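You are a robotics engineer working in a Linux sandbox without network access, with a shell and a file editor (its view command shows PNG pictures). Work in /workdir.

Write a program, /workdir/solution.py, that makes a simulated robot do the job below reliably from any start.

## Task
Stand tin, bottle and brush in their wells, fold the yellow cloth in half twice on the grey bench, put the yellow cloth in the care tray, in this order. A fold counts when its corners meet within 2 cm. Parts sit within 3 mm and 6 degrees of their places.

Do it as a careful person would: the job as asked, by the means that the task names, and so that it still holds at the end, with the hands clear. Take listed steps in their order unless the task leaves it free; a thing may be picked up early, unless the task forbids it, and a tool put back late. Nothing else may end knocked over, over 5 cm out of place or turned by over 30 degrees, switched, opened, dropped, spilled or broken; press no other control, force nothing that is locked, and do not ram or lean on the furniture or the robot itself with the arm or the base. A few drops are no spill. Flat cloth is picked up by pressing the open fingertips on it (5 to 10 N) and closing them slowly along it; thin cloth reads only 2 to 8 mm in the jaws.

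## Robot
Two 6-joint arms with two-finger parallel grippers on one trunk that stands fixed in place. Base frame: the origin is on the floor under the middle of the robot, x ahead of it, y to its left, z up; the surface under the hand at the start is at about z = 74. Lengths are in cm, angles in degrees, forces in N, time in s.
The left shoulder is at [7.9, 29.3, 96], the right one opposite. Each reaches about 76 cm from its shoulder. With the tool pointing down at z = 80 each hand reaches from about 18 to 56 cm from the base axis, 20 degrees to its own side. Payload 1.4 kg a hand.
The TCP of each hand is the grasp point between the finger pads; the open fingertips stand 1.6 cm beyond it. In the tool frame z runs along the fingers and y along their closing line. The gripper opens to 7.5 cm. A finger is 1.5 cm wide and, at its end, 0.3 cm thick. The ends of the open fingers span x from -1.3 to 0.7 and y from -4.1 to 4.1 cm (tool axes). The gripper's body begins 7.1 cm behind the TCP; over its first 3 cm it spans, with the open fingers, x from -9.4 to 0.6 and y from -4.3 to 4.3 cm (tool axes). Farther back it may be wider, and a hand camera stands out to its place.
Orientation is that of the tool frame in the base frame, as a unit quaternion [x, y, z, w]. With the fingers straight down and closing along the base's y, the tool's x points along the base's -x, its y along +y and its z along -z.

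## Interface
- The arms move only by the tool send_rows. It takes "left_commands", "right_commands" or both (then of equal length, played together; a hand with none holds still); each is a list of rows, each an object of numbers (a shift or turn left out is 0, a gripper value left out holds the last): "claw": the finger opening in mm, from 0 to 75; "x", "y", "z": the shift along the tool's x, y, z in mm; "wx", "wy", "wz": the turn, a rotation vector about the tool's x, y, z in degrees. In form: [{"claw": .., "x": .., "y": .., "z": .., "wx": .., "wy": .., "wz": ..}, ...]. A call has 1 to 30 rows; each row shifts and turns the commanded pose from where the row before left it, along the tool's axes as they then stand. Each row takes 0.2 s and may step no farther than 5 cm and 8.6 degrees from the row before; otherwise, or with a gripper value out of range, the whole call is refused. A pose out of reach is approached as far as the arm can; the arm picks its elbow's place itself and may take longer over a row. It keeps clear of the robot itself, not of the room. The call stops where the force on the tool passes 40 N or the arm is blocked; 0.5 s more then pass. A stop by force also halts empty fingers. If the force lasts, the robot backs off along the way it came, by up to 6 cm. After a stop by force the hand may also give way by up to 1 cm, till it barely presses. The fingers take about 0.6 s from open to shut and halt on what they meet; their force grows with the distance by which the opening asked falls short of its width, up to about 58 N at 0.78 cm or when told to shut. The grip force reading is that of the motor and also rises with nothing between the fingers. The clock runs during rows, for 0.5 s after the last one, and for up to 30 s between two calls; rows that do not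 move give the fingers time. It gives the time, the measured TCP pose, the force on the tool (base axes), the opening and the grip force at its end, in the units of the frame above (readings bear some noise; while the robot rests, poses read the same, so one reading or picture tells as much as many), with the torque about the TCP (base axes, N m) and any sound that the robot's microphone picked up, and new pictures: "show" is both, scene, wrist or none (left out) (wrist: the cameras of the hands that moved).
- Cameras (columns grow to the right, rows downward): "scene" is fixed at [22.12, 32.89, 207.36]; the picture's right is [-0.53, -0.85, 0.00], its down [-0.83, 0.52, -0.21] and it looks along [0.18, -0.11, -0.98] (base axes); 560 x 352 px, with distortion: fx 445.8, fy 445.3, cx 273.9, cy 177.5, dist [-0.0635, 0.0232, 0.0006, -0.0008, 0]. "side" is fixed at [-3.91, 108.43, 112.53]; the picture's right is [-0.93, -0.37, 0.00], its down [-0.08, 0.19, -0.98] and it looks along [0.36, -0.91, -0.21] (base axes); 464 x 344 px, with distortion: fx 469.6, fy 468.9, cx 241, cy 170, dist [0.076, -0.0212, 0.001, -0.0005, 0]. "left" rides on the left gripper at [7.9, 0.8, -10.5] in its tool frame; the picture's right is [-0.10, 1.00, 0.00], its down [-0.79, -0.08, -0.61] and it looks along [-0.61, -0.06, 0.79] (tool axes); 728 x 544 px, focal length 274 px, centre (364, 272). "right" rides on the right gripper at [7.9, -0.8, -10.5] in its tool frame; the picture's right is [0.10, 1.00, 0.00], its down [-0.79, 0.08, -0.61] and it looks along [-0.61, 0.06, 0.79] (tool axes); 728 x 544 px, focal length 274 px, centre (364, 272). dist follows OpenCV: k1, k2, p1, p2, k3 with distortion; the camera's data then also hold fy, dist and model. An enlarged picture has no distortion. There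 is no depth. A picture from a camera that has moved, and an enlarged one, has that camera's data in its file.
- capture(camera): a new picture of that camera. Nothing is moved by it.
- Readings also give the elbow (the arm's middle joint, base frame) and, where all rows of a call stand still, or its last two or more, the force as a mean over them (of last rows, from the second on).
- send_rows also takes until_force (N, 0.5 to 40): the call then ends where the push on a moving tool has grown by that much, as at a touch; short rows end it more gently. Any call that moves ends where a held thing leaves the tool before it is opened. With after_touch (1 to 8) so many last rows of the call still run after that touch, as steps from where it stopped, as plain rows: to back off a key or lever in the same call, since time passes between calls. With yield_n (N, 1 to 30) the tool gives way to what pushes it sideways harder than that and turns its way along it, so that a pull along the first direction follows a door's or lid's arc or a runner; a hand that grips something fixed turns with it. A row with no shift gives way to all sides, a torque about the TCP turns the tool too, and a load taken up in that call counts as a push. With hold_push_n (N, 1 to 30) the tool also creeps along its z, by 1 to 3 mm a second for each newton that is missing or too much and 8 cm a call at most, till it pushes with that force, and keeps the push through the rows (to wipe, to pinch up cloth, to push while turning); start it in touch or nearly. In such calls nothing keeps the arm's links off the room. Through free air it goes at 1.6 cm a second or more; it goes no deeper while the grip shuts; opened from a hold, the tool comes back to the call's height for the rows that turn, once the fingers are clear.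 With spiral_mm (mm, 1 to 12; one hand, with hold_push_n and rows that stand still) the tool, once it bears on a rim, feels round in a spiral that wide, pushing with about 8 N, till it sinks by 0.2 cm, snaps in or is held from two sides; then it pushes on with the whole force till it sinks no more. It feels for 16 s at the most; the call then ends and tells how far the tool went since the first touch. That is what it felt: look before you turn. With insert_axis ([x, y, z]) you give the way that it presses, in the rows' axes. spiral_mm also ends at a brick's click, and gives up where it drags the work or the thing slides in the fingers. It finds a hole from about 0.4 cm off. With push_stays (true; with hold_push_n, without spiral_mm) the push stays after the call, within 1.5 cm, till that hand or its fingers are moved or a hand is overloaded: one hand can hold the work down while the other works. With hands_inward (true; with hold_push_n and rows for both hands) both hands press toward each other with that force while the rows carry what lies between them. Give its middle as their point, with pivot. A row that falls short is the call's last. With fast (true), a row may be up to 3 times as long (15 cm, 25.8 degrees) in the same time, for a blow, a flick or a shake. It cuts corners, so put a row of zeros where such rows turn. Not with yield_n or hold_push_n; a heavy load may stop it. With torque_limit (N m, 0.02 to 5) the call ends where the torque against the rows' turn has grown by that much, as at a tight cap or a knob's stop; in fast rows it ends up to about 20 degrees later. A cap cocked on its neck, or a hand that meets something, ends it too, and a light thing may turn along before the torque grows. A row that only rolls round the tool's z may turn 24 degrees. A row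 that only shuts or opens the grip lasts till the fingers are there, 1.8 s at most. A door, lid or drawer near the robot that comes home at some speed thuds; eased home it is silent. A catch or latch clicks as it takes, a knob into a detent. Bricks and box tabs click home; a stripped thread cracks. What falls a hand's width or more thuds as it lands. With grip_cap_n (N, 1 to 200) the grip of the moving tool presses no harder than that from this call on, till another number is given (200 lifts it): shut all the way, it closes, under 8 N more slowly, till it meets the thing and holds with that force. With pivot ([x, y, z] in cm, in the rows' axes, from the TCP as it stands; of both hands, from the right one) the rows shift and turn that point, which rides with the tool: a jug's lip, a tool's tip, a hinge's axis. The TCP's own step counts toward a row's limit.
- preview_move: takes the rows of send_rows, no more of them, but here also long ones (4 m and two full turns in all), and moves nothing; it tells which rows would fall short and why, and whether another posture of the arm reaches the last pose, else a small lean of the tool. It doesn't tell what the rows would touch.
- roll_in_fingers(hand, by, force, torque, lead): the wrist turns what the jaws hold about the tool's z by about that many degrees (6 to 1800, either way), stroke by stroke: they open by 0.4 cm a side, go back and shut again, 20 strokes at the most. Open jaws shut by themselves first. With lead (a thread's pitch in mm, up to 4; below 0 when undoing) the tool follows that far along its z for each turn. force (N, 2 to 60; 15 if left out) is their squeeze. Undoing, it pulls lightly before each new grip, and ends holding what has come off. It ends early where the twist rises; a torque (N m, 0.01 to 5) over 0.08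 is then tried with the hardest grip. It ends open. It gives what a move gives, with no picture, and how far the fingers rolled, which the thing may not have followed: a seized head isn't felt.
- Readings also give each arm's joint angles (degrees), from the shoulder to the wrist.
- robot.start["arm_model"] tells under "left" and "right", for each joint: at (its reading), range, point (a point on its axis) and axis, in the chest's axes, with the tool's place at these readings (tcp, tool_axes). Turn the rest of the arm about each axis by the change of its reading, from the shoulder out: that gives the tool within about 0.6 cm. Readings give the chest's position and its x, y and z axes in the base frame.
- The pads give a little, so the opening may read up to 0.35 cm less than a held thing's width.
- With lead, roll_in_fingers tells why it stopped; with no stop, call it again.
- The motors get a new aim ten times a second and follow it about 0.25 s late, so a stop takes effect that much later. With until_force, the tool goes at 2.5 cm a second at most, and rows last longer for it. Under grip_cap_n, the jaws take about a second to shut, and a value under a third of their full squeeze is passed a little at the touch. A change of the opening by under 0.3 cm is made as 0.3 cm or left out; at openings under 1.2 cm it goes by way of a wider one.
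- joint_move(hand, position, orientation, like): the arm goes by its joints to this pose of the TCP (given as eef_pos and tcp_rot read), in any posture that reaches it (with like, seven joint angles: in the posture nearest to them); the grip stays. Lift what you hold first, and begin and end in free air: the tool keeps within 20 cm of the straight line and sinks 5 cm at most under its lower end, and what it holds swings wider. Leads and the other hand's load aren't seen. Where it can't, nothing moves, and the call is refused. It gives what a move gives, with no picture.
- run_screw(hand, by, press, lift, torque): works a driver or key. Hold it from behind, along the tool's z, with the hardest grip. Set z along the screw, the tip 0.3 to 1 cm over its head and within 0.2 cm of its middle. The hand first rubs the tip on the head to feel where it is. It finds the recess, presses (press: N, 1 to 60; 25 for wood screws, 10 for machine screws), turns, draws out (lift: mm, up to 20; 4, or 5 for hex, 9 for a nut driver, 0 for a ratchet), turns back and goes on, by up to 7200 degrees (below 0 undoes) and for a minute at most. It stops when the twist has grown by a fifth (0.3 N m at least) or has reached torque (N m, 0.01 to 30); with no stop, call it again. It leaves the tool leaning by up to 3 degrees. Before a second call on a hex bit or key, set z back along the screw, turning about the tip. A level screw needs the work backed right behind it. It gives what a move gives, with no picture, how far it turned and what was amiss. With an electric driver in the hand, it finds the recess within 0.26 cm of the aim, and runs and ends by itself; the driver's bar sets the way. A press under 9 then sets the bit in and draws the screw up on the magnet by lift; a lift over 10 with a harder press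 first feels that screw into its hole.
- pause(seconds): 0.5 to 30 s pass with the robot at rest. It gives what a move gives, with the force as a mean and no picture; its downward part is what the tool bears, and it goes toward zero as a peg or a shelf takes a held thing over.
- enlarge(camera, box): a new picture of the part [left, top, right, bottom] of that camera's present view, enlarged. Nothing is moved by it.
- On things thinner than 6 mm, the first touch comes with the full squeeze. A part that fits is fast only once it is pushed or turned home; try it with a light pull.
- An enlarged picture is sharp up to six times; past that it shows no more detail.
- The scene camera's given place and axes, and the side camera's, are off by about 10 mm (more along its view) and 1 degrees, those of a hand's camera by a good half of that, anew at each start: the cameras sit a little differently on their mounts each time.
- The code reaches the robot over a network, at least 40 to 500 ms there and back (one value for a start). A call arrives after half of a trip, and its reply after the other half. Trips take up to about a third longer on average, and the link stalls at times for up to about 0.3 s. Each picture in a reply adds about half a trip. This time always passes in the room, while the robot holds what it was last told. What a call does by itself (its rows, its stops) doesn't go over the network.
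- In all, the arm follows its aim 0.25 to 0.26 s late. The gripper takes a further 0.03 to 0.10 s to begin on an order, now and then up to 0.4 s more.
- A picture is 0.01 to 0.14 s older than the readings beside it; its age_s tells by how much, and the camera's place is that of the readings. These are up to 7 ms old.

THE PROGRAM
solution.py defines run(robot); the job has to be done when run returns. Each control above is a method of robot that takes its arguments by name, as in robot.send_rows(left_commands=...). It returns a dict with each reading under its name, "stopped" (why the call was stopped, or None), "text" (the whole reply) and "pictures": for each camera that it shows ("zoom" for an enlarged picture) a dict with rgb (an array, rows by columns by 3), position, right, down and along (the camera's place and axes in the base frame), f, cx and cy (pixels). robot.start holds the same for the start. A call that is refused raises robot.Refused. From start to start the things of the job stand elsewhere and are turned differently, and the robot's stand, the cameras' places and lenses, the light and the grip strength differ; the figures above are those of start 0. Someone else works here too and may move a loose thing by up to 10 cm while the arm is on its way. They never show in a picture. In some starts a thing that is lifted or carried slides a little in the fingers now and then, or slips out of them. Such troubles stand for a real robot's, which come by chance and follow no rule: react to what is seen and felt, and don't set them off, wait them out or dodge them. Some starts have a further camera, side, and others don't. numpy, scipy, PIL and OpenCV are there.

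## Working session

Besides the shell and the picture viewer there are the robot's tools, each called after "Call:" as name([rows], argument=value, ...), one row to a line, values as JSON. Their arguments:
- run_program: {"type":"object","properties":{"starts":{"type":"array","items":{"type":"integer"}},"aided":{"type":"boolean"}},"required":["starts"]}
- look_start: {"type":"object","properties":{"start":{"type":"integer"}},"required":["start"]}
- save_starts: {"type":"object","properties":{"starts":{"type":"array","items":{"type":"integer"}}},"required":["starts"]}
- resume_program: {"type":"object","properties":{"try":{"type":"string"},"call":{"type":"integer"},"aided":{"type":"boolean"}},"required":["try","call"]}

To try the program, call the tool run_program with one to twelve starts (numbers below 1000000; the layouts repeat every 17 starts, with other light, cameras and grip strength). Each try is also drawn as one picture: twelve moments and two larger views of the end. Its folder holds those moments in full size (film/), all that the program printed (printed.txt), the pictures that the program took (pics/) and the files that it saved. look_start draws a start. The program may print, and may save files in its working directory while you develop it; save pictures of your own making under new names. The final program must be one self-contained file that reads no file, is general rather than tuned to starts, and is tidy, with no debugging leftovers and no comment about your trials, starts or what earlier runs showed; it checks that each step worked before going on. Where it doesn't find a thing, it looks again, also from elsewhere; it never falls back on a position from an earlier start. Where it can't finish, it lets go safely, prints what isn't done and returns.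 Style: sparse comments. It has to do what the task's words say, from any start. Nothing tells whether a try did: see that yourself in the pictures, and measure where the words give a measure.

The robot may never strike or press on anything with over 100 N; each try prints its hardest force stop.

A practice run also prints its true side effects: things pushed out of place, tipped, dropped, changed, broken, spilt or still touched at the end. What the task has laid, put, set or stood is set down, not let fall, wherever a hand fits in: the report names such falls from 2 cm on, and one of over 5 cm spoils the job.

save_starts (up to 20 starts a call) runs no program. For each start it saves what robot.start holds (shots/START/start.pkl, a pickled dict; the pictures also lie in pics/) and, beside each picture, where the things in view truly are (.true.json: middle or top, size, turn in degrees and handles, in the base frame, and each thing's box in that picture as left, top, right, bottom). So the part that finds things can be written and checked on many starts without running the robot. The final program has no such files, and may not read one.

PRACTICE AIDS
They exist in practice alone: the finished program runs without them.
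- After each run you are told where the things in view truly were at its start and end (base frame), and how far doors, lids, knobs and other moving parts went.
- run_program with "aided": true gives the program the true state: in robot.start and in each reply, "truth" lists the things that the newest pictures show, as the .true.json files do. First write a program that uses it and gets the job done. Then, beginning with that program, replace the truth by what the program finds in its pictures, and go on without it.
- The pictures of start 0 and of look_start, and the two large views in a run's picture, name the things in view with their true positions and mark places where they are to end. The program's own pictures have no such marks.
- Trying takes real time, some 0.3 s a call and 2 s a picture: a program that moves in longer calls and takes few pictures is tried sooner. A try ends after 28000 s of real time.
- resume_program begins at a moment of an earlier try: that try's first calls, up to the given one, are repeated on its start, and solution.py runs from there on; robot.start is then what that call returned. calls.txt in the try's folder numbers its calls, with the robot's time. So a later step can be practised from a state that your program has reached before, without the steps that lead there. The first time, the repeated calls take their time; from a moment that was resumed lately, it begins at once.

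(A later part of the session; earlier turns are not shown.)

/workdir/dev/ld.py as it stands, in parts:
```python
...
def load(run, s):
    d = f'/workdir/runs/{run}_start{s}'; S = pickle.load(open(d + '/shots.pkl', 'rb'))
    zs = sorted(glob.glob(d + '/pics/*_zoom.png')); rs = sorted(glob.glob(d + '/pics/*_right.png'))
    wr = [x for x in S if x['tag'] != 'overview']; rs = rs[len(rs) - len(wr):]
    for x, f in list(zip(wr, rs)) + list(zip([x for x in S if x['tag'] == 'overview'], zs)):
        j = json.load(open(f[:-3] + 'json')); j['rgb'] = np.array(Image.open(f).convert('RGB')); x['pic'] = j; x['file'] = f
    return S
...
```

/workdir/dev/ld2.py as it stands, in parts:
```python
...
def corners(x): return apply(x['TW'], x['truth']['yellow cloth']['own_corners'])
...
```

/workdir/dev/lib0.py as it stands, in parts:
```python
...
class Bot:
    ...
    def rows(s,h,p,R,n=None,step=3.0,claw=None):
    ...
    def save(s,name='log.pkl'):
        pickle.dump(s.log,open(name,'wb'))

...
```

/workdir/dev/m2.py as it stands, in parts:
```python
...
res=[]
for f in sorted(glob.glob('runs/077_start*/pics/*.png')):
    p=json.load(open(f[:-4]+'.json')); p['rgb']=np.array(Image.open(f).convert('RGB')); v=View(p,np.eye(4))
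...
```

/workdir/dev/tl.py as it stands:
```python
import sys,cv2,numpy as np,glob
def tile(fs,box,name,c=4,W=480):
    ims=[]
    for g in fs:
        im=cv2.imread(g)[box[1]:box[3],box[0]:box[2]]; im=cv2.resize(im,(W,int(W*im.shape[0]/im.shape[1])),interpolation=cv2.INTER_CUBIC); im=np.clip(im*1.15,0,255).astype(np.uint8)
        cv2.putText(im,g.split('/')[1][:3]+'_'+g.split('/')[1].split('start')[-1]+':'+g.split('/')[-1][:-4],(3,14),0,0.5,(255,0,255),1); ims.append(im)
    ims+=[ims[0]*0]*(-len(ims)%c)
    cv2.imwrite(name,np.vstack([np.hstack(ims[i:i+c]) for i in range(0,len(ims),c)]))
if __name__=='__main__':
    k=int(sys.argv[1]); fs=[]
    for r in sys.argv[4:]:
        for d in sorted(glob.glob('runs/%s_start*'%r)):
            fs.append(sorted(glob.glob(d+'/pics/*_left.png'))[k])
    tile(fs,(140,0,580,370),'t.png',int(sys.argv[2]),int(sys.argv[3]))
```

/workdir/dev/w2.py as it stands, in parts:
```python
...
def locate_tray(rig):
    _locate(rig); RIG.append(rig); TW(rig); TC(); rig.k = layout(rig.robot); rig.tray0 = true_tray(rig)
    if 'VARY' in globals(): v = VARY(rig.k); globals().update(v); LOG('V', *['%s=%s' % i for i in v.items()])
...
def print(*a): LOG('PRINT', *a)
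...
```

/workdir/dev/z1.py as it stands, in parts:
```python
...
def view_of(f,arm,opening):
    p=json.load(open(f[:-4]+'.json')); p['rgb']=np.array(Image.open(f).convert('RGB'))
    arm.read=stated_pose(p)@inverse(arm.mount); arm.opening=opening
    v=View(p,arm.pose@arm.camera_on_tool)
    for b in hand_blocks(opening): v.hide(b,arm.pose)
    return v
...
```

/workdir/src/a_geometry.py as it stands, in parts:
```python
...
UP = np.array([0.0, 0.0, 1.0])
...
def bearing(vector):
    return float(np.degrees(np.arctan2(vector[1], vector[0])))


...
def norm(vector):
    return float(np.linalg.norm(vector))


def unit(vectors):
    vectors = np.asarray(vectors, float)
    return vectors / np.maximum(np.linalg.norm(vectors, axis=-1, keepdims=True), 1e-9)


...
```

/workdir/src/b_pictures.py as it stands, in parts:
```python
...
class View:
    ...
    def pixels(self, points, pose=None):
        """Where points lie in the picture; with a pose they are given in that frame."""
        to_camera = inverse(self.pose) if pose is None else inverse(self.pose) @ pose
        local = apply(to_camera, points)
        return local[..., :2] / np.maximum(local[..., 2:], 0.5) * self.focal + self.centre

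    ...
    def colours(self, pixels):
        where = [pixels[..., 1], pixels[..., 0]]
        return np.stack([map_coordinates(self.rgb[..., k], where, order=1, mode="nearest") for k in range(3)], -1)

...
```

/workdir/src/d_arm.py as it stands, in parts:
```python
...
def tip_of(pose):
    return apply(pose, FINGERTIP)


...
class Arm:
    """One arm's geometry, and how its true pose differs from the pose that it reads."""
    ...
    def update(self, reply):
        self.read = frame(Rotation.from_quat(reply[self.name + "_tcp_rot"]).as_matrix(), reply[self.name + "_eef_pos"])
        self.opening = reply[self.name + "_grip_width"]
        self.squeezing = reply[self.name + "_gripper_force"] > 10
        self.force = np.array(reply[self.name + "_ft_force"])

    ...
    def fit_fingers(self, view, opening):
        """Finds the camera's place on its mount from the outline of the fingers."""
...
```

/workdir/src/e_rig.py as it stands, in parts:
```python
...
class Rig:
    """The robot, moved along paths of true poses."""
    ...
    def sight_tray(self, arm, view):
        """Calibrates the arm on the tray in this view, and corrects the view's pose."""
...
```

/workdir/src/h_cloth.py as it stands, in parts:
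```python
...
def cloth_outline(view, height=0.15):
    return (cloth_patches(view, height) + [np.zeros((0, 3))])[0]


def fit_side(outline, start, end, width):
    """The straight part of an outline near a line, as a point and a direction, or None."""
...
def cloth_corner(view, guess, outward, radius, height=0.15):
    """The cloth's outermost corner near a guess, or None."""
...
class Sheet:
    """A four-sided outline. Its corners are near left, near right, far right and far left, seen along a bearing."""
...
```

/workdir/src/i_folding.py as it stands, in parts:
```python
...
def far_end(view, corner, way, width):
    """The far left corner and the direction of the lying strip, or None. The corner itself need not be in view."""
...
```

```bash
cd /workdir && cat > dev/rp.py <<'EOF'
import sys; sys.path.insert(0,'dev')
from z1 import *
import copy, os
def pic(f):
    p=json.load(open(f[:-4]+'.json')); p['rgb']=np.array(Image.open(f).convert('RGB')); return p
START=None
def calib(d):
    global START
    if os.path.exists('/tmp/cal_%s.pkl'%d.split('/')[-1]):
        a=Arm.__new__(Arm); a.__dict__.update(pickle.load(open('/tmp/cal_%s.pkl'%d.split('/')[-1],'rb'))); return a
    if START is None: START=pickle.load(open(sorted(glob.glob('shots/*/start.pkl'))[0],'rb'))
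    class Rb:
        start=START
        def capture(s,camera): return {'pictures':{'scene':pic(sorted(glob.glob(d+'/pics/*_scene.png'))[1])}}
    rig=Rig(Rb()); locate_tray(rig); arm=rig.left; br=None
    for f in sorted(glob.glob(d+'/pics/*_left.png'))[1:9]:
        v=view_of(f,arm,7.49); rig.sight_tray(arm,v); br=v.rgb if br is None else np.maximum(br,v.rgb)
        if len(arm.sightings)==6: break
    v.rgb,v.hidden=br,np.zeros_like(v.hidden); arm.fit_fingers(v,7.49)
    pickle.dump(arm.__dict__,open('/tmp/cal_%s.pkl'%d.split('/')[-1],'wb'))
    return arm
if __name__=='__main__':
    for d in sorted(glob.glob('runs/%s_start*'%sys.argv[1])):
        a=calib(d); print(d,a.errors[:12],[f[-12:-9] for f in sorted(glob.glob(d+'/pics/*_left.png'))[7:]],flush=True)
EOF
(python3 dev/rp.py 077 > /tmp/a77.txt 2>&1 & python3 dev/rp.py 078 > /tmp/a78.txt 2>&1; wait); cat /tmp/a77.txt /tmp/a78.txt
```

```text
runs/077_start120 [-0.1  0.2 -0.2  1.9  2.1  2.1  0.1 -1.3 -1.  -1.4  1.9 -0.8] ['202', '204', '214', '235', '238', '251', '292', '296', '311', '314', '336']
runs/077_start121 [-0.1  0.1 -0.   0.6  1.1  3.6  0.1 -1.2 -0.9 -1.4  0.5 -0.9] ['171', '173', '206', '231', '234', '247', '284', '288', '305', '307', '327']
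runs/077_start122 [-0.1 -0.  -0.   2.2  1.5 -2.7  0.1 -1.  -0.  -1.   1.2 -0.8] ['182', '185', '217', '235', '238', '251', '289', '293', '309', '311', '333']
runs/077_start123 [ 0.1 -0.2 -0.2 -2.5  0.2 -2.4  0.  -0.7  0.6 -5.5 -2.9 -0.5] ['204', '207', '238', '260', '263', '275', '313', '317', '332', '334', '356']
runs/077_start124 [-0.1  0.2  0.7 -0.2  0.2  1.8  0.1 -1.  -1.1 -1.1  2.9 -0.2] ['206', '208', '218', '239', '242', '255', '292', '296', '312', '314', '336']
runs/077_start125 [-0.1 -0.7 -0.3  2.6 -0.2  1.6  0.  -1.  -0.6  1.   2.1 -1.4] ['192', '194', '229', '248', '251', '264', '304', '308', '323', '325', '345']
runs/077_start126 [ 0.   0.2  0.2 -3.7  0.   0.   0.2 -0.9  0.3  0.1 -0.6 -0.2] ['027', '031', '241', '243', '277', '296', '299', '312', '351', '356', '374', '376', '398']
runs/077_start127 [-0.1  0.2  0.5 -0.5 -1.   2.   0.2 -0.6 -0.4  0.8  0.   0.1] ['028', '031', '200', '202', '212', '233', '236', '249', '287', '291', '307', '309', '329']
runs/077_start128 [-0.   0.3  0.1  0.1 -0.2 -0.1  0.  -0.9 -0.3  1.  -0.8 -0.3] ['169', '171', '205', '224', '227', '241', '276', '280', '296', '298', '321']
runs/077_start129 [ 0.1 -0.2 -0.2  3.6 -0.9  2.8  0.  -1.2  1.1 -1.4 -0.5 -1.3] ['169', '172', '202', '225', '228', '241', '280', '285', '300', '302', '324']
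runs/077_start130 [-0.1  0.1  0.4 -1.1  2.1 -0.8  0.  -0.9 -0.7 -0.5  2.8 -0.1] ['175', '177', '212', '232', '235', '248', '288', '292', '308', '310', '330']
runs/077_start131 [-0.2 -0.1  0.5 -0.8 -0.4  5.   0.  -0.9 -1.5  0.4  0.  -0.3] ['207', '209', '242', '262', '265', '277', '315', '319', '336', '338', '360']
runs/078_start132 [ 0.1  0.5  0.1  0.6 -1.3  1.1  0.1 -0.8  0.9  0.4 -3.8 -0.1] ['173', '175', '208', '229', '232', '245', '285', '290', '305', '307', '328']
runs/078_start133 [ 0.   0.1  0.4  0.8  0.4 -0.2  0.2 -1.5  0.2  0.6 -5.7 -1. ] ['189', '192', '201', '220', '223', '237', '277', '281', '299', '301', '322']
runs/078_start134 [-0.1  0.1  0.4  2.8  1.5 -1.8 -0.  -0.5 -1.1  4.1 -1.3 -0.2] ['169', '172', '203', '223', '226', '239', '274', '279', '295', '297', '320']
runs/078_start135 [-0.1  0.3  0.1 -5.5  1.4  2.1  0.1 -0.3 -0.5 -2.1  0.4  0.2] ['029', '197', '199', '234', '253', '256', '269', '307', '312', '328', '330', '354']
runs/078_start136 [-0.1 -0.1 -0.2 -1.7  1.9 -1.9  0.1 -1.7 -1.2 -0.6  0.7 -1. ] ['170', '173', '205', '229', '232', '245', '281', '286', '303', '305', '328']
runs/078_start137 [-0.1  0.   0.6  1.3  2.1  2.4  0.1 -1.2 -1.   1.4 -1.4 -0.3] ['207', '210', '219', '241', '244', '257', '296', '300', '320', '322', '346']
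runs/078_start138 [-0.1  0.5  0.2 -0.   1.   3.5  0.1 -1.  -0.8  0.3  2.6 -0.3] ['198', '200', '238', '257', '260', '273', '316', '321', '335', '337', '357']
runs/078_start139 [-0.   0.7  0.2  1.2  1.2 -2.4  0.2 -1.  -0.2  1.2  0.5 -0.1] ['178', '181', '214', '233', '236', '249', '287', '291', '307', '309', '329']
runs/078_start140 [-0.  -0.1  0.  -2.9  0.  -2.7  0.1 -0.7 -0.2 -1.6 -0.9 -0.5] ['198', '200', '233', '252', '255', '268', '308', '312', '330', '332', '353']
runs/078_start141 [-0.   0.4  0.8 -0.6 -0.   0.9  0.1 -0.8 -0.2 -1.7  2.1  0. ] ['201', '203', '213', '234', '237', '250', '287', '292', '309', '311', '332']
runs/078_start142 [-0.2  0.  -0.2  1.8 -0.4  2.5  0.1 -0.8 -1.8  1.9  1.  -0.7] ['158', '161', '195', '214', '217', '231', '268', '272', '287', '289', '308']
runs/078_start143 [ 0.  -0.2  0.3 -3.4  0.2 -0.8  0.  -0.6  0.2 -1.6 -1.9 -0.1] ['193', '195', '229', '251', '254', '266', '305', '309', '326', '328', '349']
```

```bash
cd /workdir && cat > dev/rq.py <<'EOF'
import sys; sys.path.insert(0,'dev')
from rp import *
U=dict(zip([120,121,122,123,124,125,126,128,129,130,131],[.39,.57,-.85,-.46,1.13,.39,2.97,.92,.92,1.2,.6])); U[127]=np.nan
U.update(zip(range(132,144),[.07,2.97,-.5,-.35,-.07,1.27,-.99,-.07,.64,1.7,-.35,0]))
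tiles=[]; rows=[]
for d in sorted(glob.glob('runs/077_start*')+glob.glob('runs/078_start*')):
    n=int(d[-3:]); L=calib(d); fs=sorted(glob.glob(d+'/pics/*_left.png'))[-6:]
    s0=Sheet(cloth_outline(view_of(fs[0],L,0.0),0.4),0)
    v1=view_of(fs[1],L,0.0); sh=Sheet(cloth_outline(v1,0.4),12); way=sh.far
    v2=view_of(fs[2],L,4.9); o=cloth_outline(v2); tip2=tip_of(L.pose)
    c=cloth_corner(v2,sh.corners[0],-unit(sh.right+way),5)
    edge=sh.corners[0]+7.2*sh.right
    side=fit_side(o,edge-4*sh.right,edge+3*sh.right,2.5)
    rs=fit_side(o,sh.corners[1]+0.5*way,sh.corners[1]+8*way,2.0); ls=fit_side(o,sh.corners[0]+0.5*way,sh.corners[0]+8*way,2.0)
    Wn=np.nan if rs is None else (rs[0]-c)@sh.right
    Ln=np.nan if ls is None else (ls[0]-c)@sh.right
    nd=bearing(side[1])+90-bearing(way)
    corner=sh.corners[3]-(max((sh.corners[0]+7.2*sh.right+2*way)[0]-21,0)/way[0]+1)*way
    w=way; vs=[]
    for f in fs[3:5]:
        v=view_of(f,L,0.4); vs.append(v); r=far_end(v,corner,w,sh.width/2+1.3 if False else s0.width+1.3)
        if r: corner,w=r
    ac=np.cross(UP,w); o=cloth_outline(v); seen=cloth_corner(v,corner,unit(w+ac),3) is not None
    rr=cloth_corner(v,corner-15.5*ac,unit(w-ac),4)
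    Wf=np.nan if rr is None else (corner-rr)@ac
    tip=tip_of(L.pose)-corner
    v5=view_of(fs[5],L,0.0); st=Sheet(cloth_outline(v5,0.4),bearing(w))
    cs=sh.corners
    row=[U[n],s0.width,sh.length,norm(cs[0]-cs[1]),norm(cs[2]-cs[3]),norm(cs[3]-cs[0])-norm(cs[2]-cs[1]),Wn,Ln,Wf,nd,bearing(way),bearing(w)-bearing(way),tip@ac,st.length,st.width]
    rows.append(row); print(n,seen,' '.join('%6.1f'%x for x in row),flush=True)
    def plan(v,org,w,a0,a1,z=0.3):
        a,l=np.meshgrid(np.arange(a1,a0,-0.1),np.arange(3,-19,-0.1),indexing='ij')
        P=org+a[...,None]*w+l[...,None]*np.cross(UP,w)+z*UP
        im=np.clip(v.colours(v.pixels(P))*200,0,255).astype(np.uint8)
        return im
    t=np.concatenate([plan(v1,sh.corners[3],way,-32,3),plan(vs[1],corner,w,-19,3,0.15),plan(v5,st.corners[3],st.far,-19,3)],0).copy()
    cv2.putText(t,'%d %.1f'%(n,U[n]),(5,20),0,0.7,(255,0,0),2); tiles.append(t)
R=np.array(rows); names='u s0w len wn wf dl Wn Ln Wf nd dir ddir tipac stl stw'.split()
for k,nm in enumerate(names):
    m=np.isfinite(R[:,0])&np.isfinite(R[:,k]); m2=m&(R[:,0]<2.5)
    print(nm,'mean %.2f sd %.2f corr %.2f corr2 %.2f'%(R[m,k].mean(),R[m,k].std(),np.corrcoef(R[m,0],R[m,k])[0,1],np.corrcoef(R[m2,0],R[m2,k])[0,1]))
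np.save('/tmp/R.npy',R)
o=np.argsort(np.nan_to_num(R[:,0],nan=9))
Image.fromarray(np.concatenate([tiles[k] for k in o[:8]],1)).save('t1.png')
Image.fromarray(np.concatenate([tiles[k] for k in o[8:16]],1)).save('t2.png')
Image.fromarray(np.concatenate([tiles[k] for k in o[16:]],1)).save('t3.png')
EOF
python3 dev/rq.py
```

```text
120 True    0.4   14.8   14.6   14.2   14.9   -0.7   14.6    0.2   16.4    0.5   16.5    1.6   -6.9   15.0   15.1
121 True    0.6   14.7   14.5   14.2   14.7    0.6   14.8   -0.1   15.7    2.9   14.2    1.6   -6.2   14.7   15.1
122 True   -0.8   14.9   14.9   14.8   15.0    0.1   15.1   -0.2   15.2    2.6   15.1   -1.0   -5.9   14.9   14.9
123 True   -0.5   15.4   15.0   15.0   14.9    0.3   15.2   -0.1   15.9    2.5   13.9    2.2   -6.5   15.2   15.0
124 True    1.1   14.7   14.5   14.2   14.8   -0.0   14.6   -0.0   16.4    1.8   14.9    4.5   -7.1   14.5   15.7
125 True    0.4   14.7   14.4   13.9   15.0   -0.6   14.9   -0.1   15.5    0.7   15.6    2.4   -6.5   14.4   15.0
126 True    3.0   14.8   15.3   15.1   15.6    0.3   15.0   -0.4   15.5    1.7   12.4    2.9   -6.8   14.7   14.9
127 True    nan   14.6   14.1   13.3   14.9   -0.7    nan   -0.2   16.3    1.4   18.3   -3.6   -7.1   15.2   15.8
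128 True    0.9   14.7   14.3   13.7   14.8    0.2   15.0   -0.0   15.3    2.4   16.5    1.4   -6.3   14.7   15.4
129 True    0.9   14.6   14.4   14.3   14.5    0.5   14.7   -0.2   15.4    2.7   15.5    0.9   -6.1   14.7   15.0
130 True    1.2   14.8   14.8   14.5   15.1   -0.1   15.0   -0.1    nan    2.7   14.4    4.0   -7.1   14.6   15.4
131 True    0.6   14.8   14.4   14.2   14.6   -0.1   14.7    0.0   16.3    1.2   14.4    1.0   -7.1   14.9   15.4
132 True    0.1   14.8   14.7   14.7   14.7    0.1   15.3   -0.1   15.8    2.0   15.6    3.9   -7.0   14.7   14.9
133 True    3.0   14.5   14.5   14.6   14.3    0.3   14.7   -0.4   15.9    2.3   13.8   -2.4   -7.3   14.5   16.5
134 True   -0.5   14.8   14.5   14.4   14.6   -0.1   14.7   -0.1   15.9    1.4   14.5    4.0   -6.4   15.5   15.2
135 True   -0.3   14.9   14.8   14.4   15.3    0.2   15.2   -0.1   15.4    3.0   16.1    2.2   -6.2   15.4   15.0
136 True   -0.1   14.9   14.9   14.7   15.1    0.6   14.8   -0.2   15.4    1.2   10.7   -1.1   -6.9   14.8   14.9
137 True    1.3   14.8   14.5   14.5   14.5   -1.1   14.9    0.2   15.7   -0.1   17.3    0.7   -7.4   14.9   15.5
138 True   -1.0   14.8   14.5   14.4   14.6    0.0   14.8   -0.2   15.9    2.0   14.0    1.3   -6.8   15.3   14.4
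139 True   -0.1   15.1   15.1   14.6   15.6    0.6   14.8   -0.1   15.5    3.4   16.2    0.8   -6.9   15.2   15.0
140 True    0.6   14.9   15.1   14.8   15.3    0.3   14.9   -0.2   15.4    3.1   15.0    1.1   -6.1   14.6   15.1
141 True    1.7   14.9   14.6   14.2   15.0   -1.0   14.7    0.3   15.7    1.0   19.9    4.9   -7.1   14.8   15.4
142 True   -0.3   14.9   14.8   14.5   15.1    0.3   14.7   -0.3   15.5    1.3   11.6   -0.6   -7.0   15.1   14.6
143 True    0.0   15.1   15.3   14.9   15.7    0.0   15.1   -0.1   15.5    1.7   16.6    1.4   -7.0   15.4   15.1
u mean 0.53 sd 1.02 corr 1.00 corr2 1.00
s0w mean 14.84 sd 0.18 corr -0.47 corr2 -0.39
len mean 14.71 sd 0.29 corr -0.08 corr2 -0.39
wn mean 14.47 sd 0.33 corr -0.01 corr2 -0.43
wf mean 14.95 sd 0.36 corr -0.13 corr2 -0.22
dl mean 0.03 sd 0.45 corr -0.16 corr2 -0.42
Wn mean 14.87 sd 0.20 corr -0.24 corr2 -0.33
Ln mean -0.10 sd 0.16 corr -0.12 corr2 0.64
Wf mean 15.69 sd 0.34 corr 0.11 corr2 0.13
nd mean 1.92 sd 0.89 corr -0.12 corr2 -0.22
dir mean 14.99 sd 1.88 corr 0.09 corr2 0.50
ddir mean 1.64 sd 1.84 corr 0.07 corr2 0.41
tipac mean -6.72 sd 0.43 corr -0.39 corr2 -0.31
stl mean 14.88 sd 0.31 corr -0.62 corr2 -0.64
stw mean 15.15 sd 0.40 corr 0.68 corr2 0.78
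```

View /workdir/t1.png

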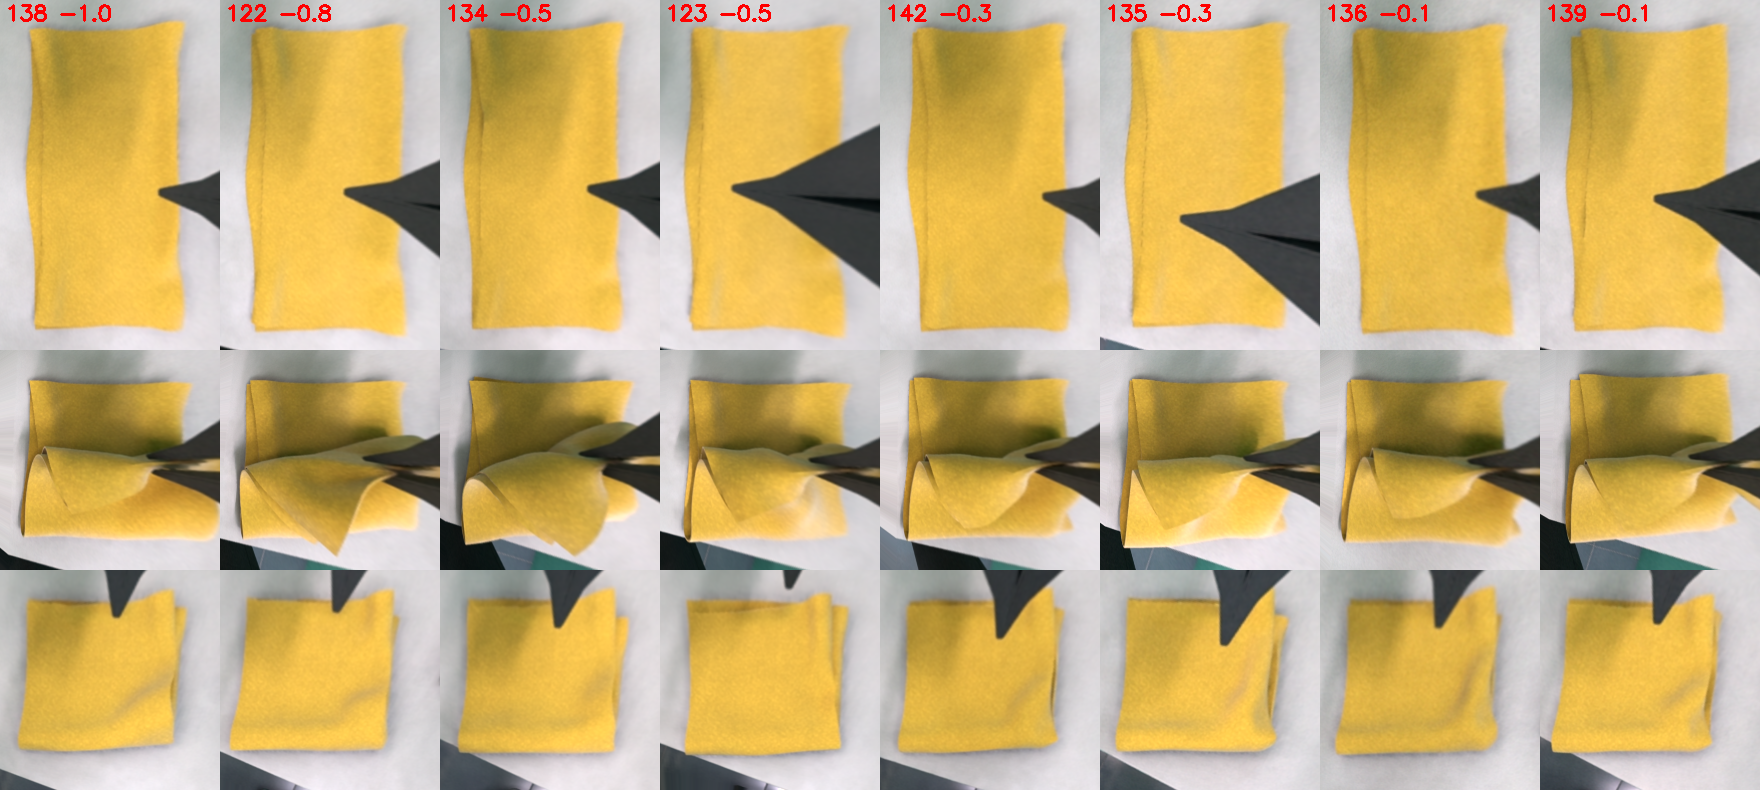

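View /workdir/t3.png

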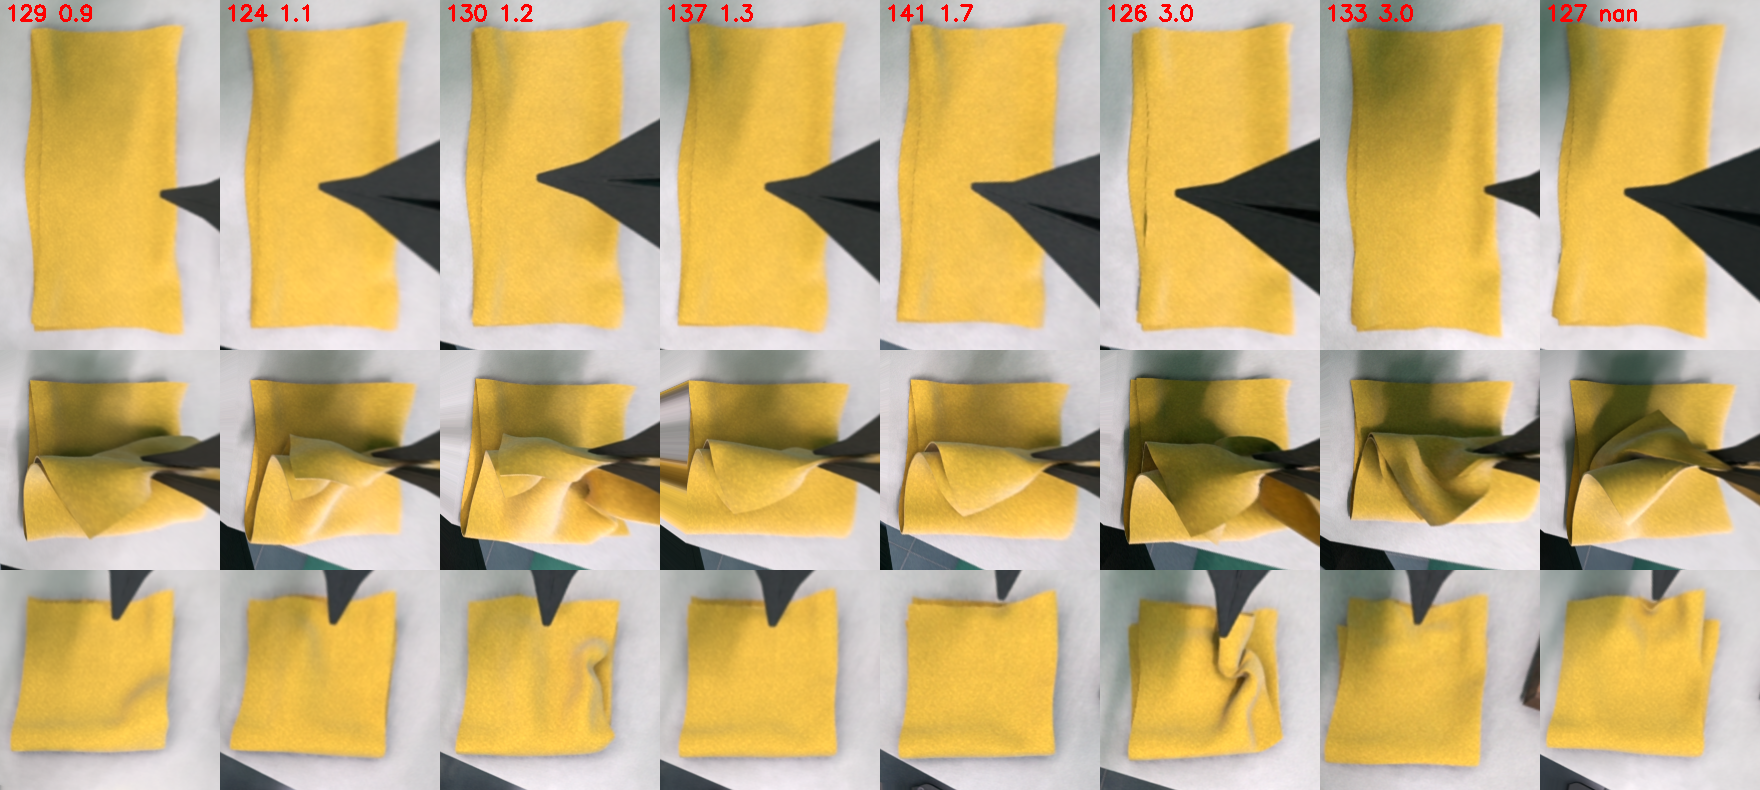

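```bash
cd /workdir && cat > dev/rr.py <<'EOF'
import sys; sys.path.insert(0,'dev')
from rp import *
T={120:None}
U=dict(zip([120,121,122,123,124,125,126,128,129,130,131],[.39,.57,-.85,-.46,1.13,.39,2.97,.92,.92,1.2,.6])); U[127]=np.nan
U.update(zip(range(132,144),[.07,2.97,-.5,-.35,-.07,1.27,-.99,-.07,.64,1.7,-.35,0]))
rows=[]
for d in sorted(glob.glob('runs/077_start*')+glob.glob('runs/078_start*')):
    n=int(d[-3:]); L=calib(d); fs=sorted(glob.glob(d+'/pics/*_left.png'))[-6:]
    s0=Sheet(cloth_outline(view_of(fs[0],L,0.0),0.4),-90)
    v1=view_of(fs[1],L,0.0); sh=Sheet(cloth_outline(v1,0.4),12); way=sh.far; a,b,c,e=sh.corners
    A,B,C,E=s0.corners
    sk0=bearing(s0.far)-bearing(C+E-A-B)
    lng=bearing(c+e-a-b)
    sk=bearing(way)-lng; skn=bearing(b-a)+90-lng; skf=bearing(c-e)+90-lng
    v2=view_of(fs[2],L,4.9); o=cloth_outline(v2)
    cn=cloth_corner(v2,a,-unit(sh.right+way),5)
    corner=e-(max((a+7.2*sh.right+2*way)[0]-21,0)/way[0]+1)*way
    w=way
    for f in fs[3:5]:
        v=view_of(f,L,0.4); r=far_end(v,corner,w,s0.width+1.3)
        if r: corner,w=r
    ac=np.cross(UP,w); o=cloth_outline(v)
    ls=fit_side(o,corner-12*w,corner-1*w,2.0); rr=cloth_corner(v,corner-15.5*ac,unit(w-ac),4)
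    rs=None if rr is None else fit_side(o,rr-6*w,rr-0.7*w,2.0)
    l=np.nan if ls is None else bearing(w)-bearing(ls[1]); r=np.nan if rs is None else bearing(w)-bearing(rs[1])
    row=[U[n],sk0,sk,skn,skf,lng,bearing(w)-lng,bearing(w),l,r,(cn-a)@sh.right,(corner-e)@-sh.right,tip_of(L.pose)[0],n>131]
    rows.append(row); print(n,' '.join('%6.1f'%x for x in row),flush=True)
R=np.array(rows,float); names='u sk0 sk skn skf lng w-lng w l r cn lat tipx run'.split()
for k,nm in enumerate(names):
    m=np.isfinite(R[:,0])&np.isfinite(R[:,k]); m2=m&(R[:,0]<2.5)
    print(nm,'mean %.2f sd %.2f corr %.2f corr2 %.2f slope %.2f'%(R[m,k].mean(),R[m,k].std(),np.corrcoef(R[m,0],R[m,k])[0,1],np.corrcoef(R[m2,0],R[m2,k])[0,1],np.polyfit(R[m2,k],R[m2,0],1)[0]))
np.save('/tmp/R2.npy',R)
EOF
python3 dev/rr.py
```

```text
120    0.4   -1.9    1.0   -0.4    2.3   15.6    1.0   16.5    4.7   15.0    0.2    0.0   42.0    0.0
121    0.6   -3.2   -0.3    0.9   -1.4   14.5   -0.3   14.2    0.6    4.3    0.3    0.0   39.1    0.0
122   -0.8   -1.7   -0.4   -0.2   -0.6   15.6   -0.4   15.1    5.4   -2.0    0.5   -0.0   42.4    0.0
123   -0.5   -0.1   -0.3    0.3   -0.9   14.2   -0.3   13.9   -0.5    1.1    0.2   -0.0   39.2    0.0
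124    1.1   -1.0    0.4    0.4    0.4   14.5    0.4   14.9    1.1   11.6    0.1    0.0   41.8    0.0
125    0.4   -2.5    1.6    0.4    2.7   14.0    1.6   15.6    0.5   -5.0    0.5   -0.0   38.8    0.0
126    3.0   -1.1   -1.2   -0.7   -1.7   13.5   -1.2   12.4    0.7    nan    0.4    0.0   44.9    0.0
127    nan   -1.4    4.8    3.5    5.9   13.6    4.8   18.3    3.5   19.0    0.7   -0.0   44.4    0.0
128    0.9   -1.3    1.9    2.4    1.4   14.6    1.9   16.5    2.3    2.0    0.1   -0.0   40.3    0.0
129    0.9   -3.1   -0.2    0.8   -1.2   15.7   -0.2   15.5    1.6    0.5    0.6    0.0   39.4    0.0
130    1.2   -4.0    0.2   -0.1    0.4   14.3    0.2   14.4    3.4    5.0    0.4   -0.0   42.9    0.0
131    0.6   -2.0    0.6    0.4    0.7   13.9    0.6   14.4    1.6   12.7    0.2   -0.0   40.6    0.0
132    0.1   -2.6   -0.7   -0.6   -0.8   16.4   -0.7   15.6   -1.1    1.6    0.1    0.0   39.2    1.0
133    3.0   -2.3   -0.6   -0.1   -1.2   14.5   -0.6   13.8    1.1   17.1    0.5   -0.0   39.0    1.0
134   -0.5   -2.4   -0.0   -0.2    0.1   14.5   -0.0   14.5    0.5   10.2   -0.0   -0.0   40.0    1.0
135   -0.3   -2.4    0.5    0.9    0.2   15.5    0.5   16.1    2.6    nan    0.1   -0.0   43.5    1.0
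136   -0.1   -1.7   -1.8   -0.6   -2.9   12.4   -1.8   10.7    3.0   -0.7    0.2   -0.0   39.8    1.0
137    1.3   -1.3    2.5    0.4    4.5   14.8    2.5   17.3   -0.6    nan    0.2    0.0   45.0    1.0
138   -1.0   -3.1   -0.6   -0.6   -0.6   14.6   -0.6   14.0    1.2    7.7    0.3   -0.0   40.2    1.0
139   -0.1   -1.3    0.2    1.5   -1.0   16.0    0.2   16.2    2.0   -6.7    0.4    0.0   43.0    1.0
140    0.6   -3.3   -0.0    0.5   -0.5   15.0   -0.0   15.0    1.9    0.5    0.4    0.0   42.5    1.0
141    1.7   -1.4    3.2    1.4    5.0   16.6    3.2   19.9   -0.6    0.4    0.1   -0.0   42.0    1.0
142   -0.3   -2.1   -1.4   -0.8   -1.9   13.0   -1.4   11.6    2.5   -2.2    0.3   -0.0   39.5    1.0
143    0.0   -2.2    0.6    0.7    0.6   16.0    0.6   16.6    3.1   -7.7    0.3    0.0   42.8    1.0
u mean 0.53 sd 1.02 corr 1.00 corr2 1.00 slope 1.00
sk0 mean -2.07 sd 0.88 corr 0.07 corr2 -0.03 slope -0.03
sk mean 0.22 sd 1.17 corr 0.19 corr2 0.65 slope 0.40
skn mean 0.28 sd 0.79 corr 0.11 corr2 0.48 slope 0.44
skf mean 0.16 sd 1.90 corr 0.19 corr2 0.58 slope 0.22
lng mean 14.77 sd 1.03 corr -0.07 corr2 0.16 slope 0.11
w-lng mean 0.22 sd 1.17 corr 0.19 corr2 0.65 slope 0.40
w mean 14.99 sd 1.88 corr 0.09 corr2 0.50 slope 0.19
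l mean 1.61 sd 1.63 corr -0.28 corr2 -0.26 slope -0.11
r mean 3.27 sd 6.91 corr 0.40 corr2 0.15 slope 0.02
cn mean 0.28 sd 0.15 corr 0.18 corr2 -0.13 slope -0.64
lat mean -0.00 sd 0.00 corr 0.24 corr2 0.24 slope 124535258624934.73
tipx mean 41.22 sd 1.88 corr 0.24 corr2 0.25 slope 0.11
run mean 0.52 sd 0.50 corr -0.17 corr2 -0.25 slope -0.36
```

```bash
cd /workdir && sed -i 's/far_end(v,corner,w,s0.width+1.3)/far_end(v,corner,w,sh.length+1.3)/' dev/rr.py && python3 dev/rr.py | tail -14 && python3 - <<'EOF'
import numpy as np, itertools
R=np.load('/tmp/R2.npy'); Q=np.load('/tmp/R.npy')
names='u sk0 sk skn skf lng w-lng w l r cn lat tipx run'.split()+'u s0w len wn wf dl Wn Ln Wf nd dir ddir tipac stl stw'.split()
X=np.c_[R,Q]; u=R[:,0]; m=np.isfinite(u)&(u<2.5)
X=np.where(np.isfinite(X),X,np.nanmean(X,0))
ks=[k for k,n in enumerate(names) if n not in('u','stl','stw')]
for r in (1,2,3):
    res=[]
    for c in itertools.combinations(ks,r):
        A=np.c_[np.ones(m.sum()),X[m][:,c]]; H=A@np.linalg.pinv(A); e=(u[m]-H@u[m])/(1-np.diag(H))
        res.append((e.std(),[names[k] for k in c],np.linalg.pinv(A)@u[m]))
    for x in sorted(res,key=lambda x:x[0])[:6]: print('%.2f'%x[0],x[1],x[2].round(2))
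print(u[m].std())
EOF
```

```text
u mean 0.53 sd 1.02 corr 1.00 corr2 1.00 slope 1.00
sk0 mean -2.07 sd 0.88 corr 0.07 corr2 -0.03 slope -0.03
sk mean 0.22 sd 1.17 corr 0.19 corr2 0.65 slope 0.40
skn mean 0.28 sd 0.79 corr 0.11 corr2 0.48 slope 0.44
skf mean 0.16 sd 1.90 corr 0.19 corr2 0.58 slope 0.22
lng mean 14.77 sd 1.03 corr -0.07 corr2 0.16 slope 0.11
w-lng mean 1.86 sd 2.52 corr 0.14 corr2 0.60 slope 0.18
w mean 16.63 sd 3.12 corr 0.09 corr2 0.53 slope 0.13
l mean 2.89 sd 1.60 corr -0.02 corr2 0.28 slope 0.13
r mean 4.25 sd 7.63 corr 0.21 corr2 0.30 slope 0.03
cn mean 0.28 sd 0.15 corr 0.18 corr2 -0.13 slope -0.64
lat mean 0.88 sd 0.89 corr -0.13 corr2 0.24 slope 0.24
tipx mean 41.22 sd 1.88 corr 0.24 corr2 0.25 slope 0.11
run mean 0.52 sd 0.50 corr -0.17 corr2 -0.25 slope -0.36
0.59 ['sk'] [0.16 0.4 ]
0.60 ['Ln'] [0.53 3.45]
0.63 ['w-lng'] [-0.08  0.18]
0.63 ['skf'] [0.23 0.22]
0.67 ['w'] [-1.84  0.13]
0.69 ['dir'] [-2.62  0.19]
0.57 ['s0w', 'Ln'] [19.94 -1.31  3.23]
0.57 ['skn', 'Ln'] [0.4  0.26 2.92]
0.57 ['sk', 's0w'] [17.7   0.37 -1.18]
0.58 ['sk', 'Wn'] [14.    0.38 -0.93]
0.59 ['wn', 'Ln'] [ 8.48 -0.55  3.  ]
0.59 ['sk', 'Ln'] [0.34 0.23 1.77]
0.54 ['skn', 's0w', 'Ln'] [20.44  0.28 -1.35  2.66]
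0.55 ['lat', 's0w', 'Ln'] [24.55  0.29 -1.64  3.06]
0.56 ['s0w', 'dl', 'Ln'] [22.97 -1.51  0.56  4.75]
0.57 ['s0w', 'Ln', 'nd'] [21.17 -1.41  3.81  0.16]
0.57 ['skn', 'Ln', 'dir'] [ 2.32  0.37  4.03 -0.12]
0.57 ['skn', 'lng', 'Ln'] [ 2.72  0.31 -0.16  3.32]
0.7213831511711726
```

```bash
cd /workdir && python3 dev/cd2.py; python3 - <<'EOF'
import numpy as np
R=np.load('/tmp/R2.npy'); Q=np.load('/tmp/R.npy'); u=R[:,0]; m=np.isfinite(u)&(u<2.5)
sk,skn,skf,dd=R[:,2],R[:,3],R[:,4],R[:,6]-R[:,2]
for nm,c in (('sk dd',[sk,dd]),('skn skf dd',[skn,skf,dd]),('skn w-lng',[skn,R[:,6]]),('sk dd s0w',[sk,dd,Q[:,1]]),('sk dd lat',[sk,dd,R[:,11]])):
    A=np.c_[np.ones(m.sum()),np.array(c).T[m]]; b=np.linalg.pinv(A)@u[m]; e=u[m]-A@b
    print(nm,b.round(2),(np.sqrt(np.diag(np.linalg.inv(A.T@A)))*e.std()).round(2),e.std().round(2))
print(np.c_[u,sk,dd,R[:,11],Q[:,12]].round(1))
EOF
python3 dev/tl.py 2>&1 | head -3; ls runs/078_start133/pics/*left.png | tail -6
```

```text
132 max 2.08 flat 1.88 top-bot (-0.7 -0.8) LT-LB (0.5 -0.0) RT-RB (1.3 0.4) dir 84
133 max 3.81 flat 3.81 top-bot (2.7 -1.5) LT-LB (0.7 0.4) RT-RB (1.0 0.1) dir 106
134 max 1.72 flat 1.10 top-bot (-0.0 0.7) LT-LB (-0.2 0.2) RT-RB (0.7 -0.4) dir 71
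135 max 1.14 flat 0.81 top-bot (-0.3 0.2) LT-LB (0.1 -0.6) RT-RB (0.1 -0.4) dir 90
136 max 1.09 flat 0.71 top-bot (-0.1 0.0) LT-LB (0.2 -0.1) RT-RB (0.7 -0.2) dir 95
137 max 1.97 flat 1.96 top-bot (1.0 -0.8) LT-LB (0.4 -0.1) RT-RB (1.2 -0.0) dir 102
138 max 1.79 flat 1.49 top-bot (-0.7 0.7) LT-LB (0.1 0.1) RT-RB (0.7 -0.6) dir 87
139 max 1.45 flat 1.39 top-bot (-0.5 -0.4) LT-LB (0.4 -1.3) RT-RB (0.5 -0.0) dir 93
140 max 1.42 flat 1.00 top-bot (0.3 -0.6) LT-LB (0.5 -0.3) RT-RB (0.6 0.5) dir 83
141 max 2.48 flat 2.34 top-bot (1.0 -1.4) LT-LB (0.3 -0.2) RT-RB (1.1 -0.3) dir 84
142 max 1.75 flat 1.53 top-bot (-0.9 -0.4) LT-LB (0.2 -0.6) RT-RB (1.0 -0.0) dir 97
143 max 1.22 flat 1.14 top-bot (-0.2 -0.2) LT-LB (0.3 -1.1) RT-RB (0.3 0.1) dir 92
sk dd [0.04 0.36 0.07] [0.17 0.11 0.08] 0.54
skn skf dd [0.   0.28 0.15 0.08] [0.18 0.16 0.07 0.08] 0.53
skn w-lng [-0.1   0.25  0.15] [0.16 0.17 0.05] 0.55
sk dd s0w [17.03  0.33  0.07 -1.14] [9.84 0.1  0.07 0.66] 0.5
sk dd lat [-0.01  0.38  0.03  0.14] [0.19 0.11 0.11 0.23] 0.53
[[ 0.4  1.   1.6 -0.2 -6.9]
 [ 0.6 -0.3  1.6  0.8 -6.2]
 [-0.8 -0.4 -1.  -0.5 -5.9]
 [-0.5 -0.3  2.2  1.9 -6.5]
 [ 1.1  0.4  4.5  2.  -7.1]
 [ 0.4  1.6  2.4  0.3 -6.5]
 [ 3.  -1.2  2.9  1.4 -6.8]
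 [ nan  4.8 -3.6  1.4 -7.1]
 [ 0.9  1.9  1.4  1.2 -6.3]
 [ 0.9 -0.2  0.9  0.8 -6.1]
 [ 1.2  0.2  4.   1.9 -7.1]
 [ 0.6  0.6  1.   0.1 -7.1]
 [ 0.1 -0.7  3.9  1.7 -7. ]
 [ 3.  -0.6 -2.4 -1.6 -7.3]
 [-0.5 -0.   4.   2.  -6.4]
 [-0.4  0.5  2.2  1.3 -6.2]
 [-0.1 -1.8 -1.1 -0.1 -6.9]
 [ 1.3  2.5  0.7  0.9 -7.4]
 [-1.  -0.6  1.3  0.2 -6.8]
 [-0.1  0.2  0.8  1.3 -6.9]
 [ 0.6 -0.   1.1  1.  -6.1]
 [ 1.7  3.2  4.9  1.3 -7.1]
 [-0.4 -1.4 -0.6  1.1 -7. ]
 [ 0.   0.6  1.4  1.3 -7. ]]
Traceback (most recent call last):
  File "/workdir/dev/tl.py", line 10, in <module>
    k=int(sys.argv[1]); fs=[]
runs/078_start133/pics/237_left.png
runs/078_start133/pics/277_left.png
runs/078_start133/pics/281_left.png
runs/078_start133/pics/299_left.png
runs/078_start133/pics/301_left.png
runs/078_start133/pics/322_left.png
```

View /workdir/t2.png

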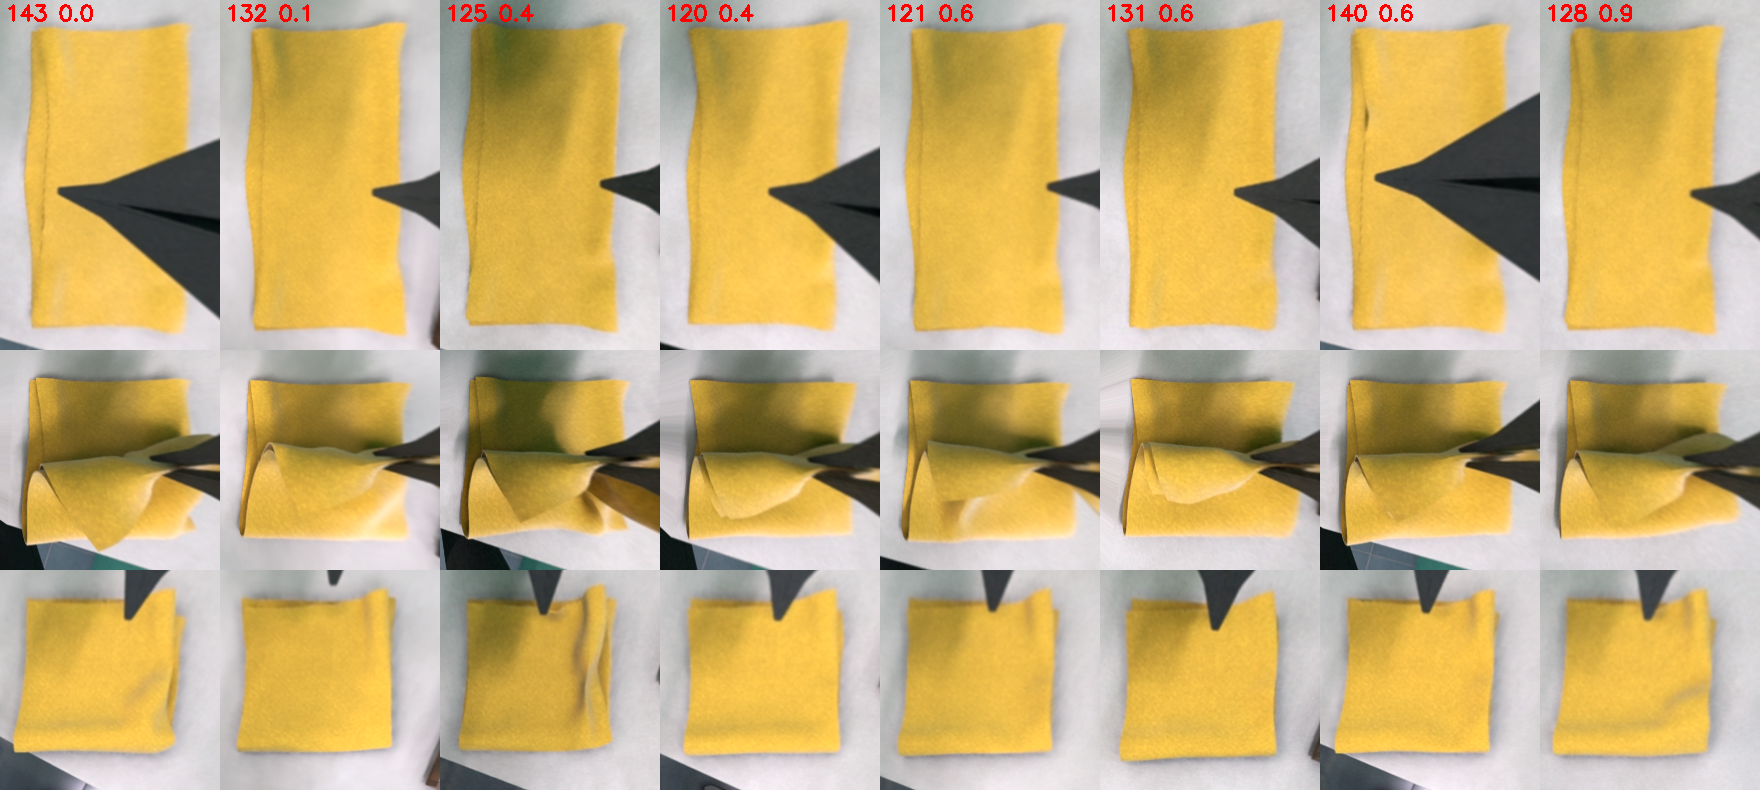

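```bash
cd /workdir && python3 - <<'EOF'
import glob
from PIL import Image
rows=[]
W=Image.new('RGB',(4*480,4*360))
for r,d in enumerate(['runs/078_start133','runs/077_start127','runs/077_start126','runs/078_start141']):
    fs=sorted(glob.glob(d+'/pics/*_left.png'))[-4:]
    for c,f in enumerate(fs): W.paste(Image.open(f).convert('RGB').resize((480,360),Image.LANCZOS),(c*480,r*360))
W.save('t1.png')
EOF
```

```text
(no output)
```

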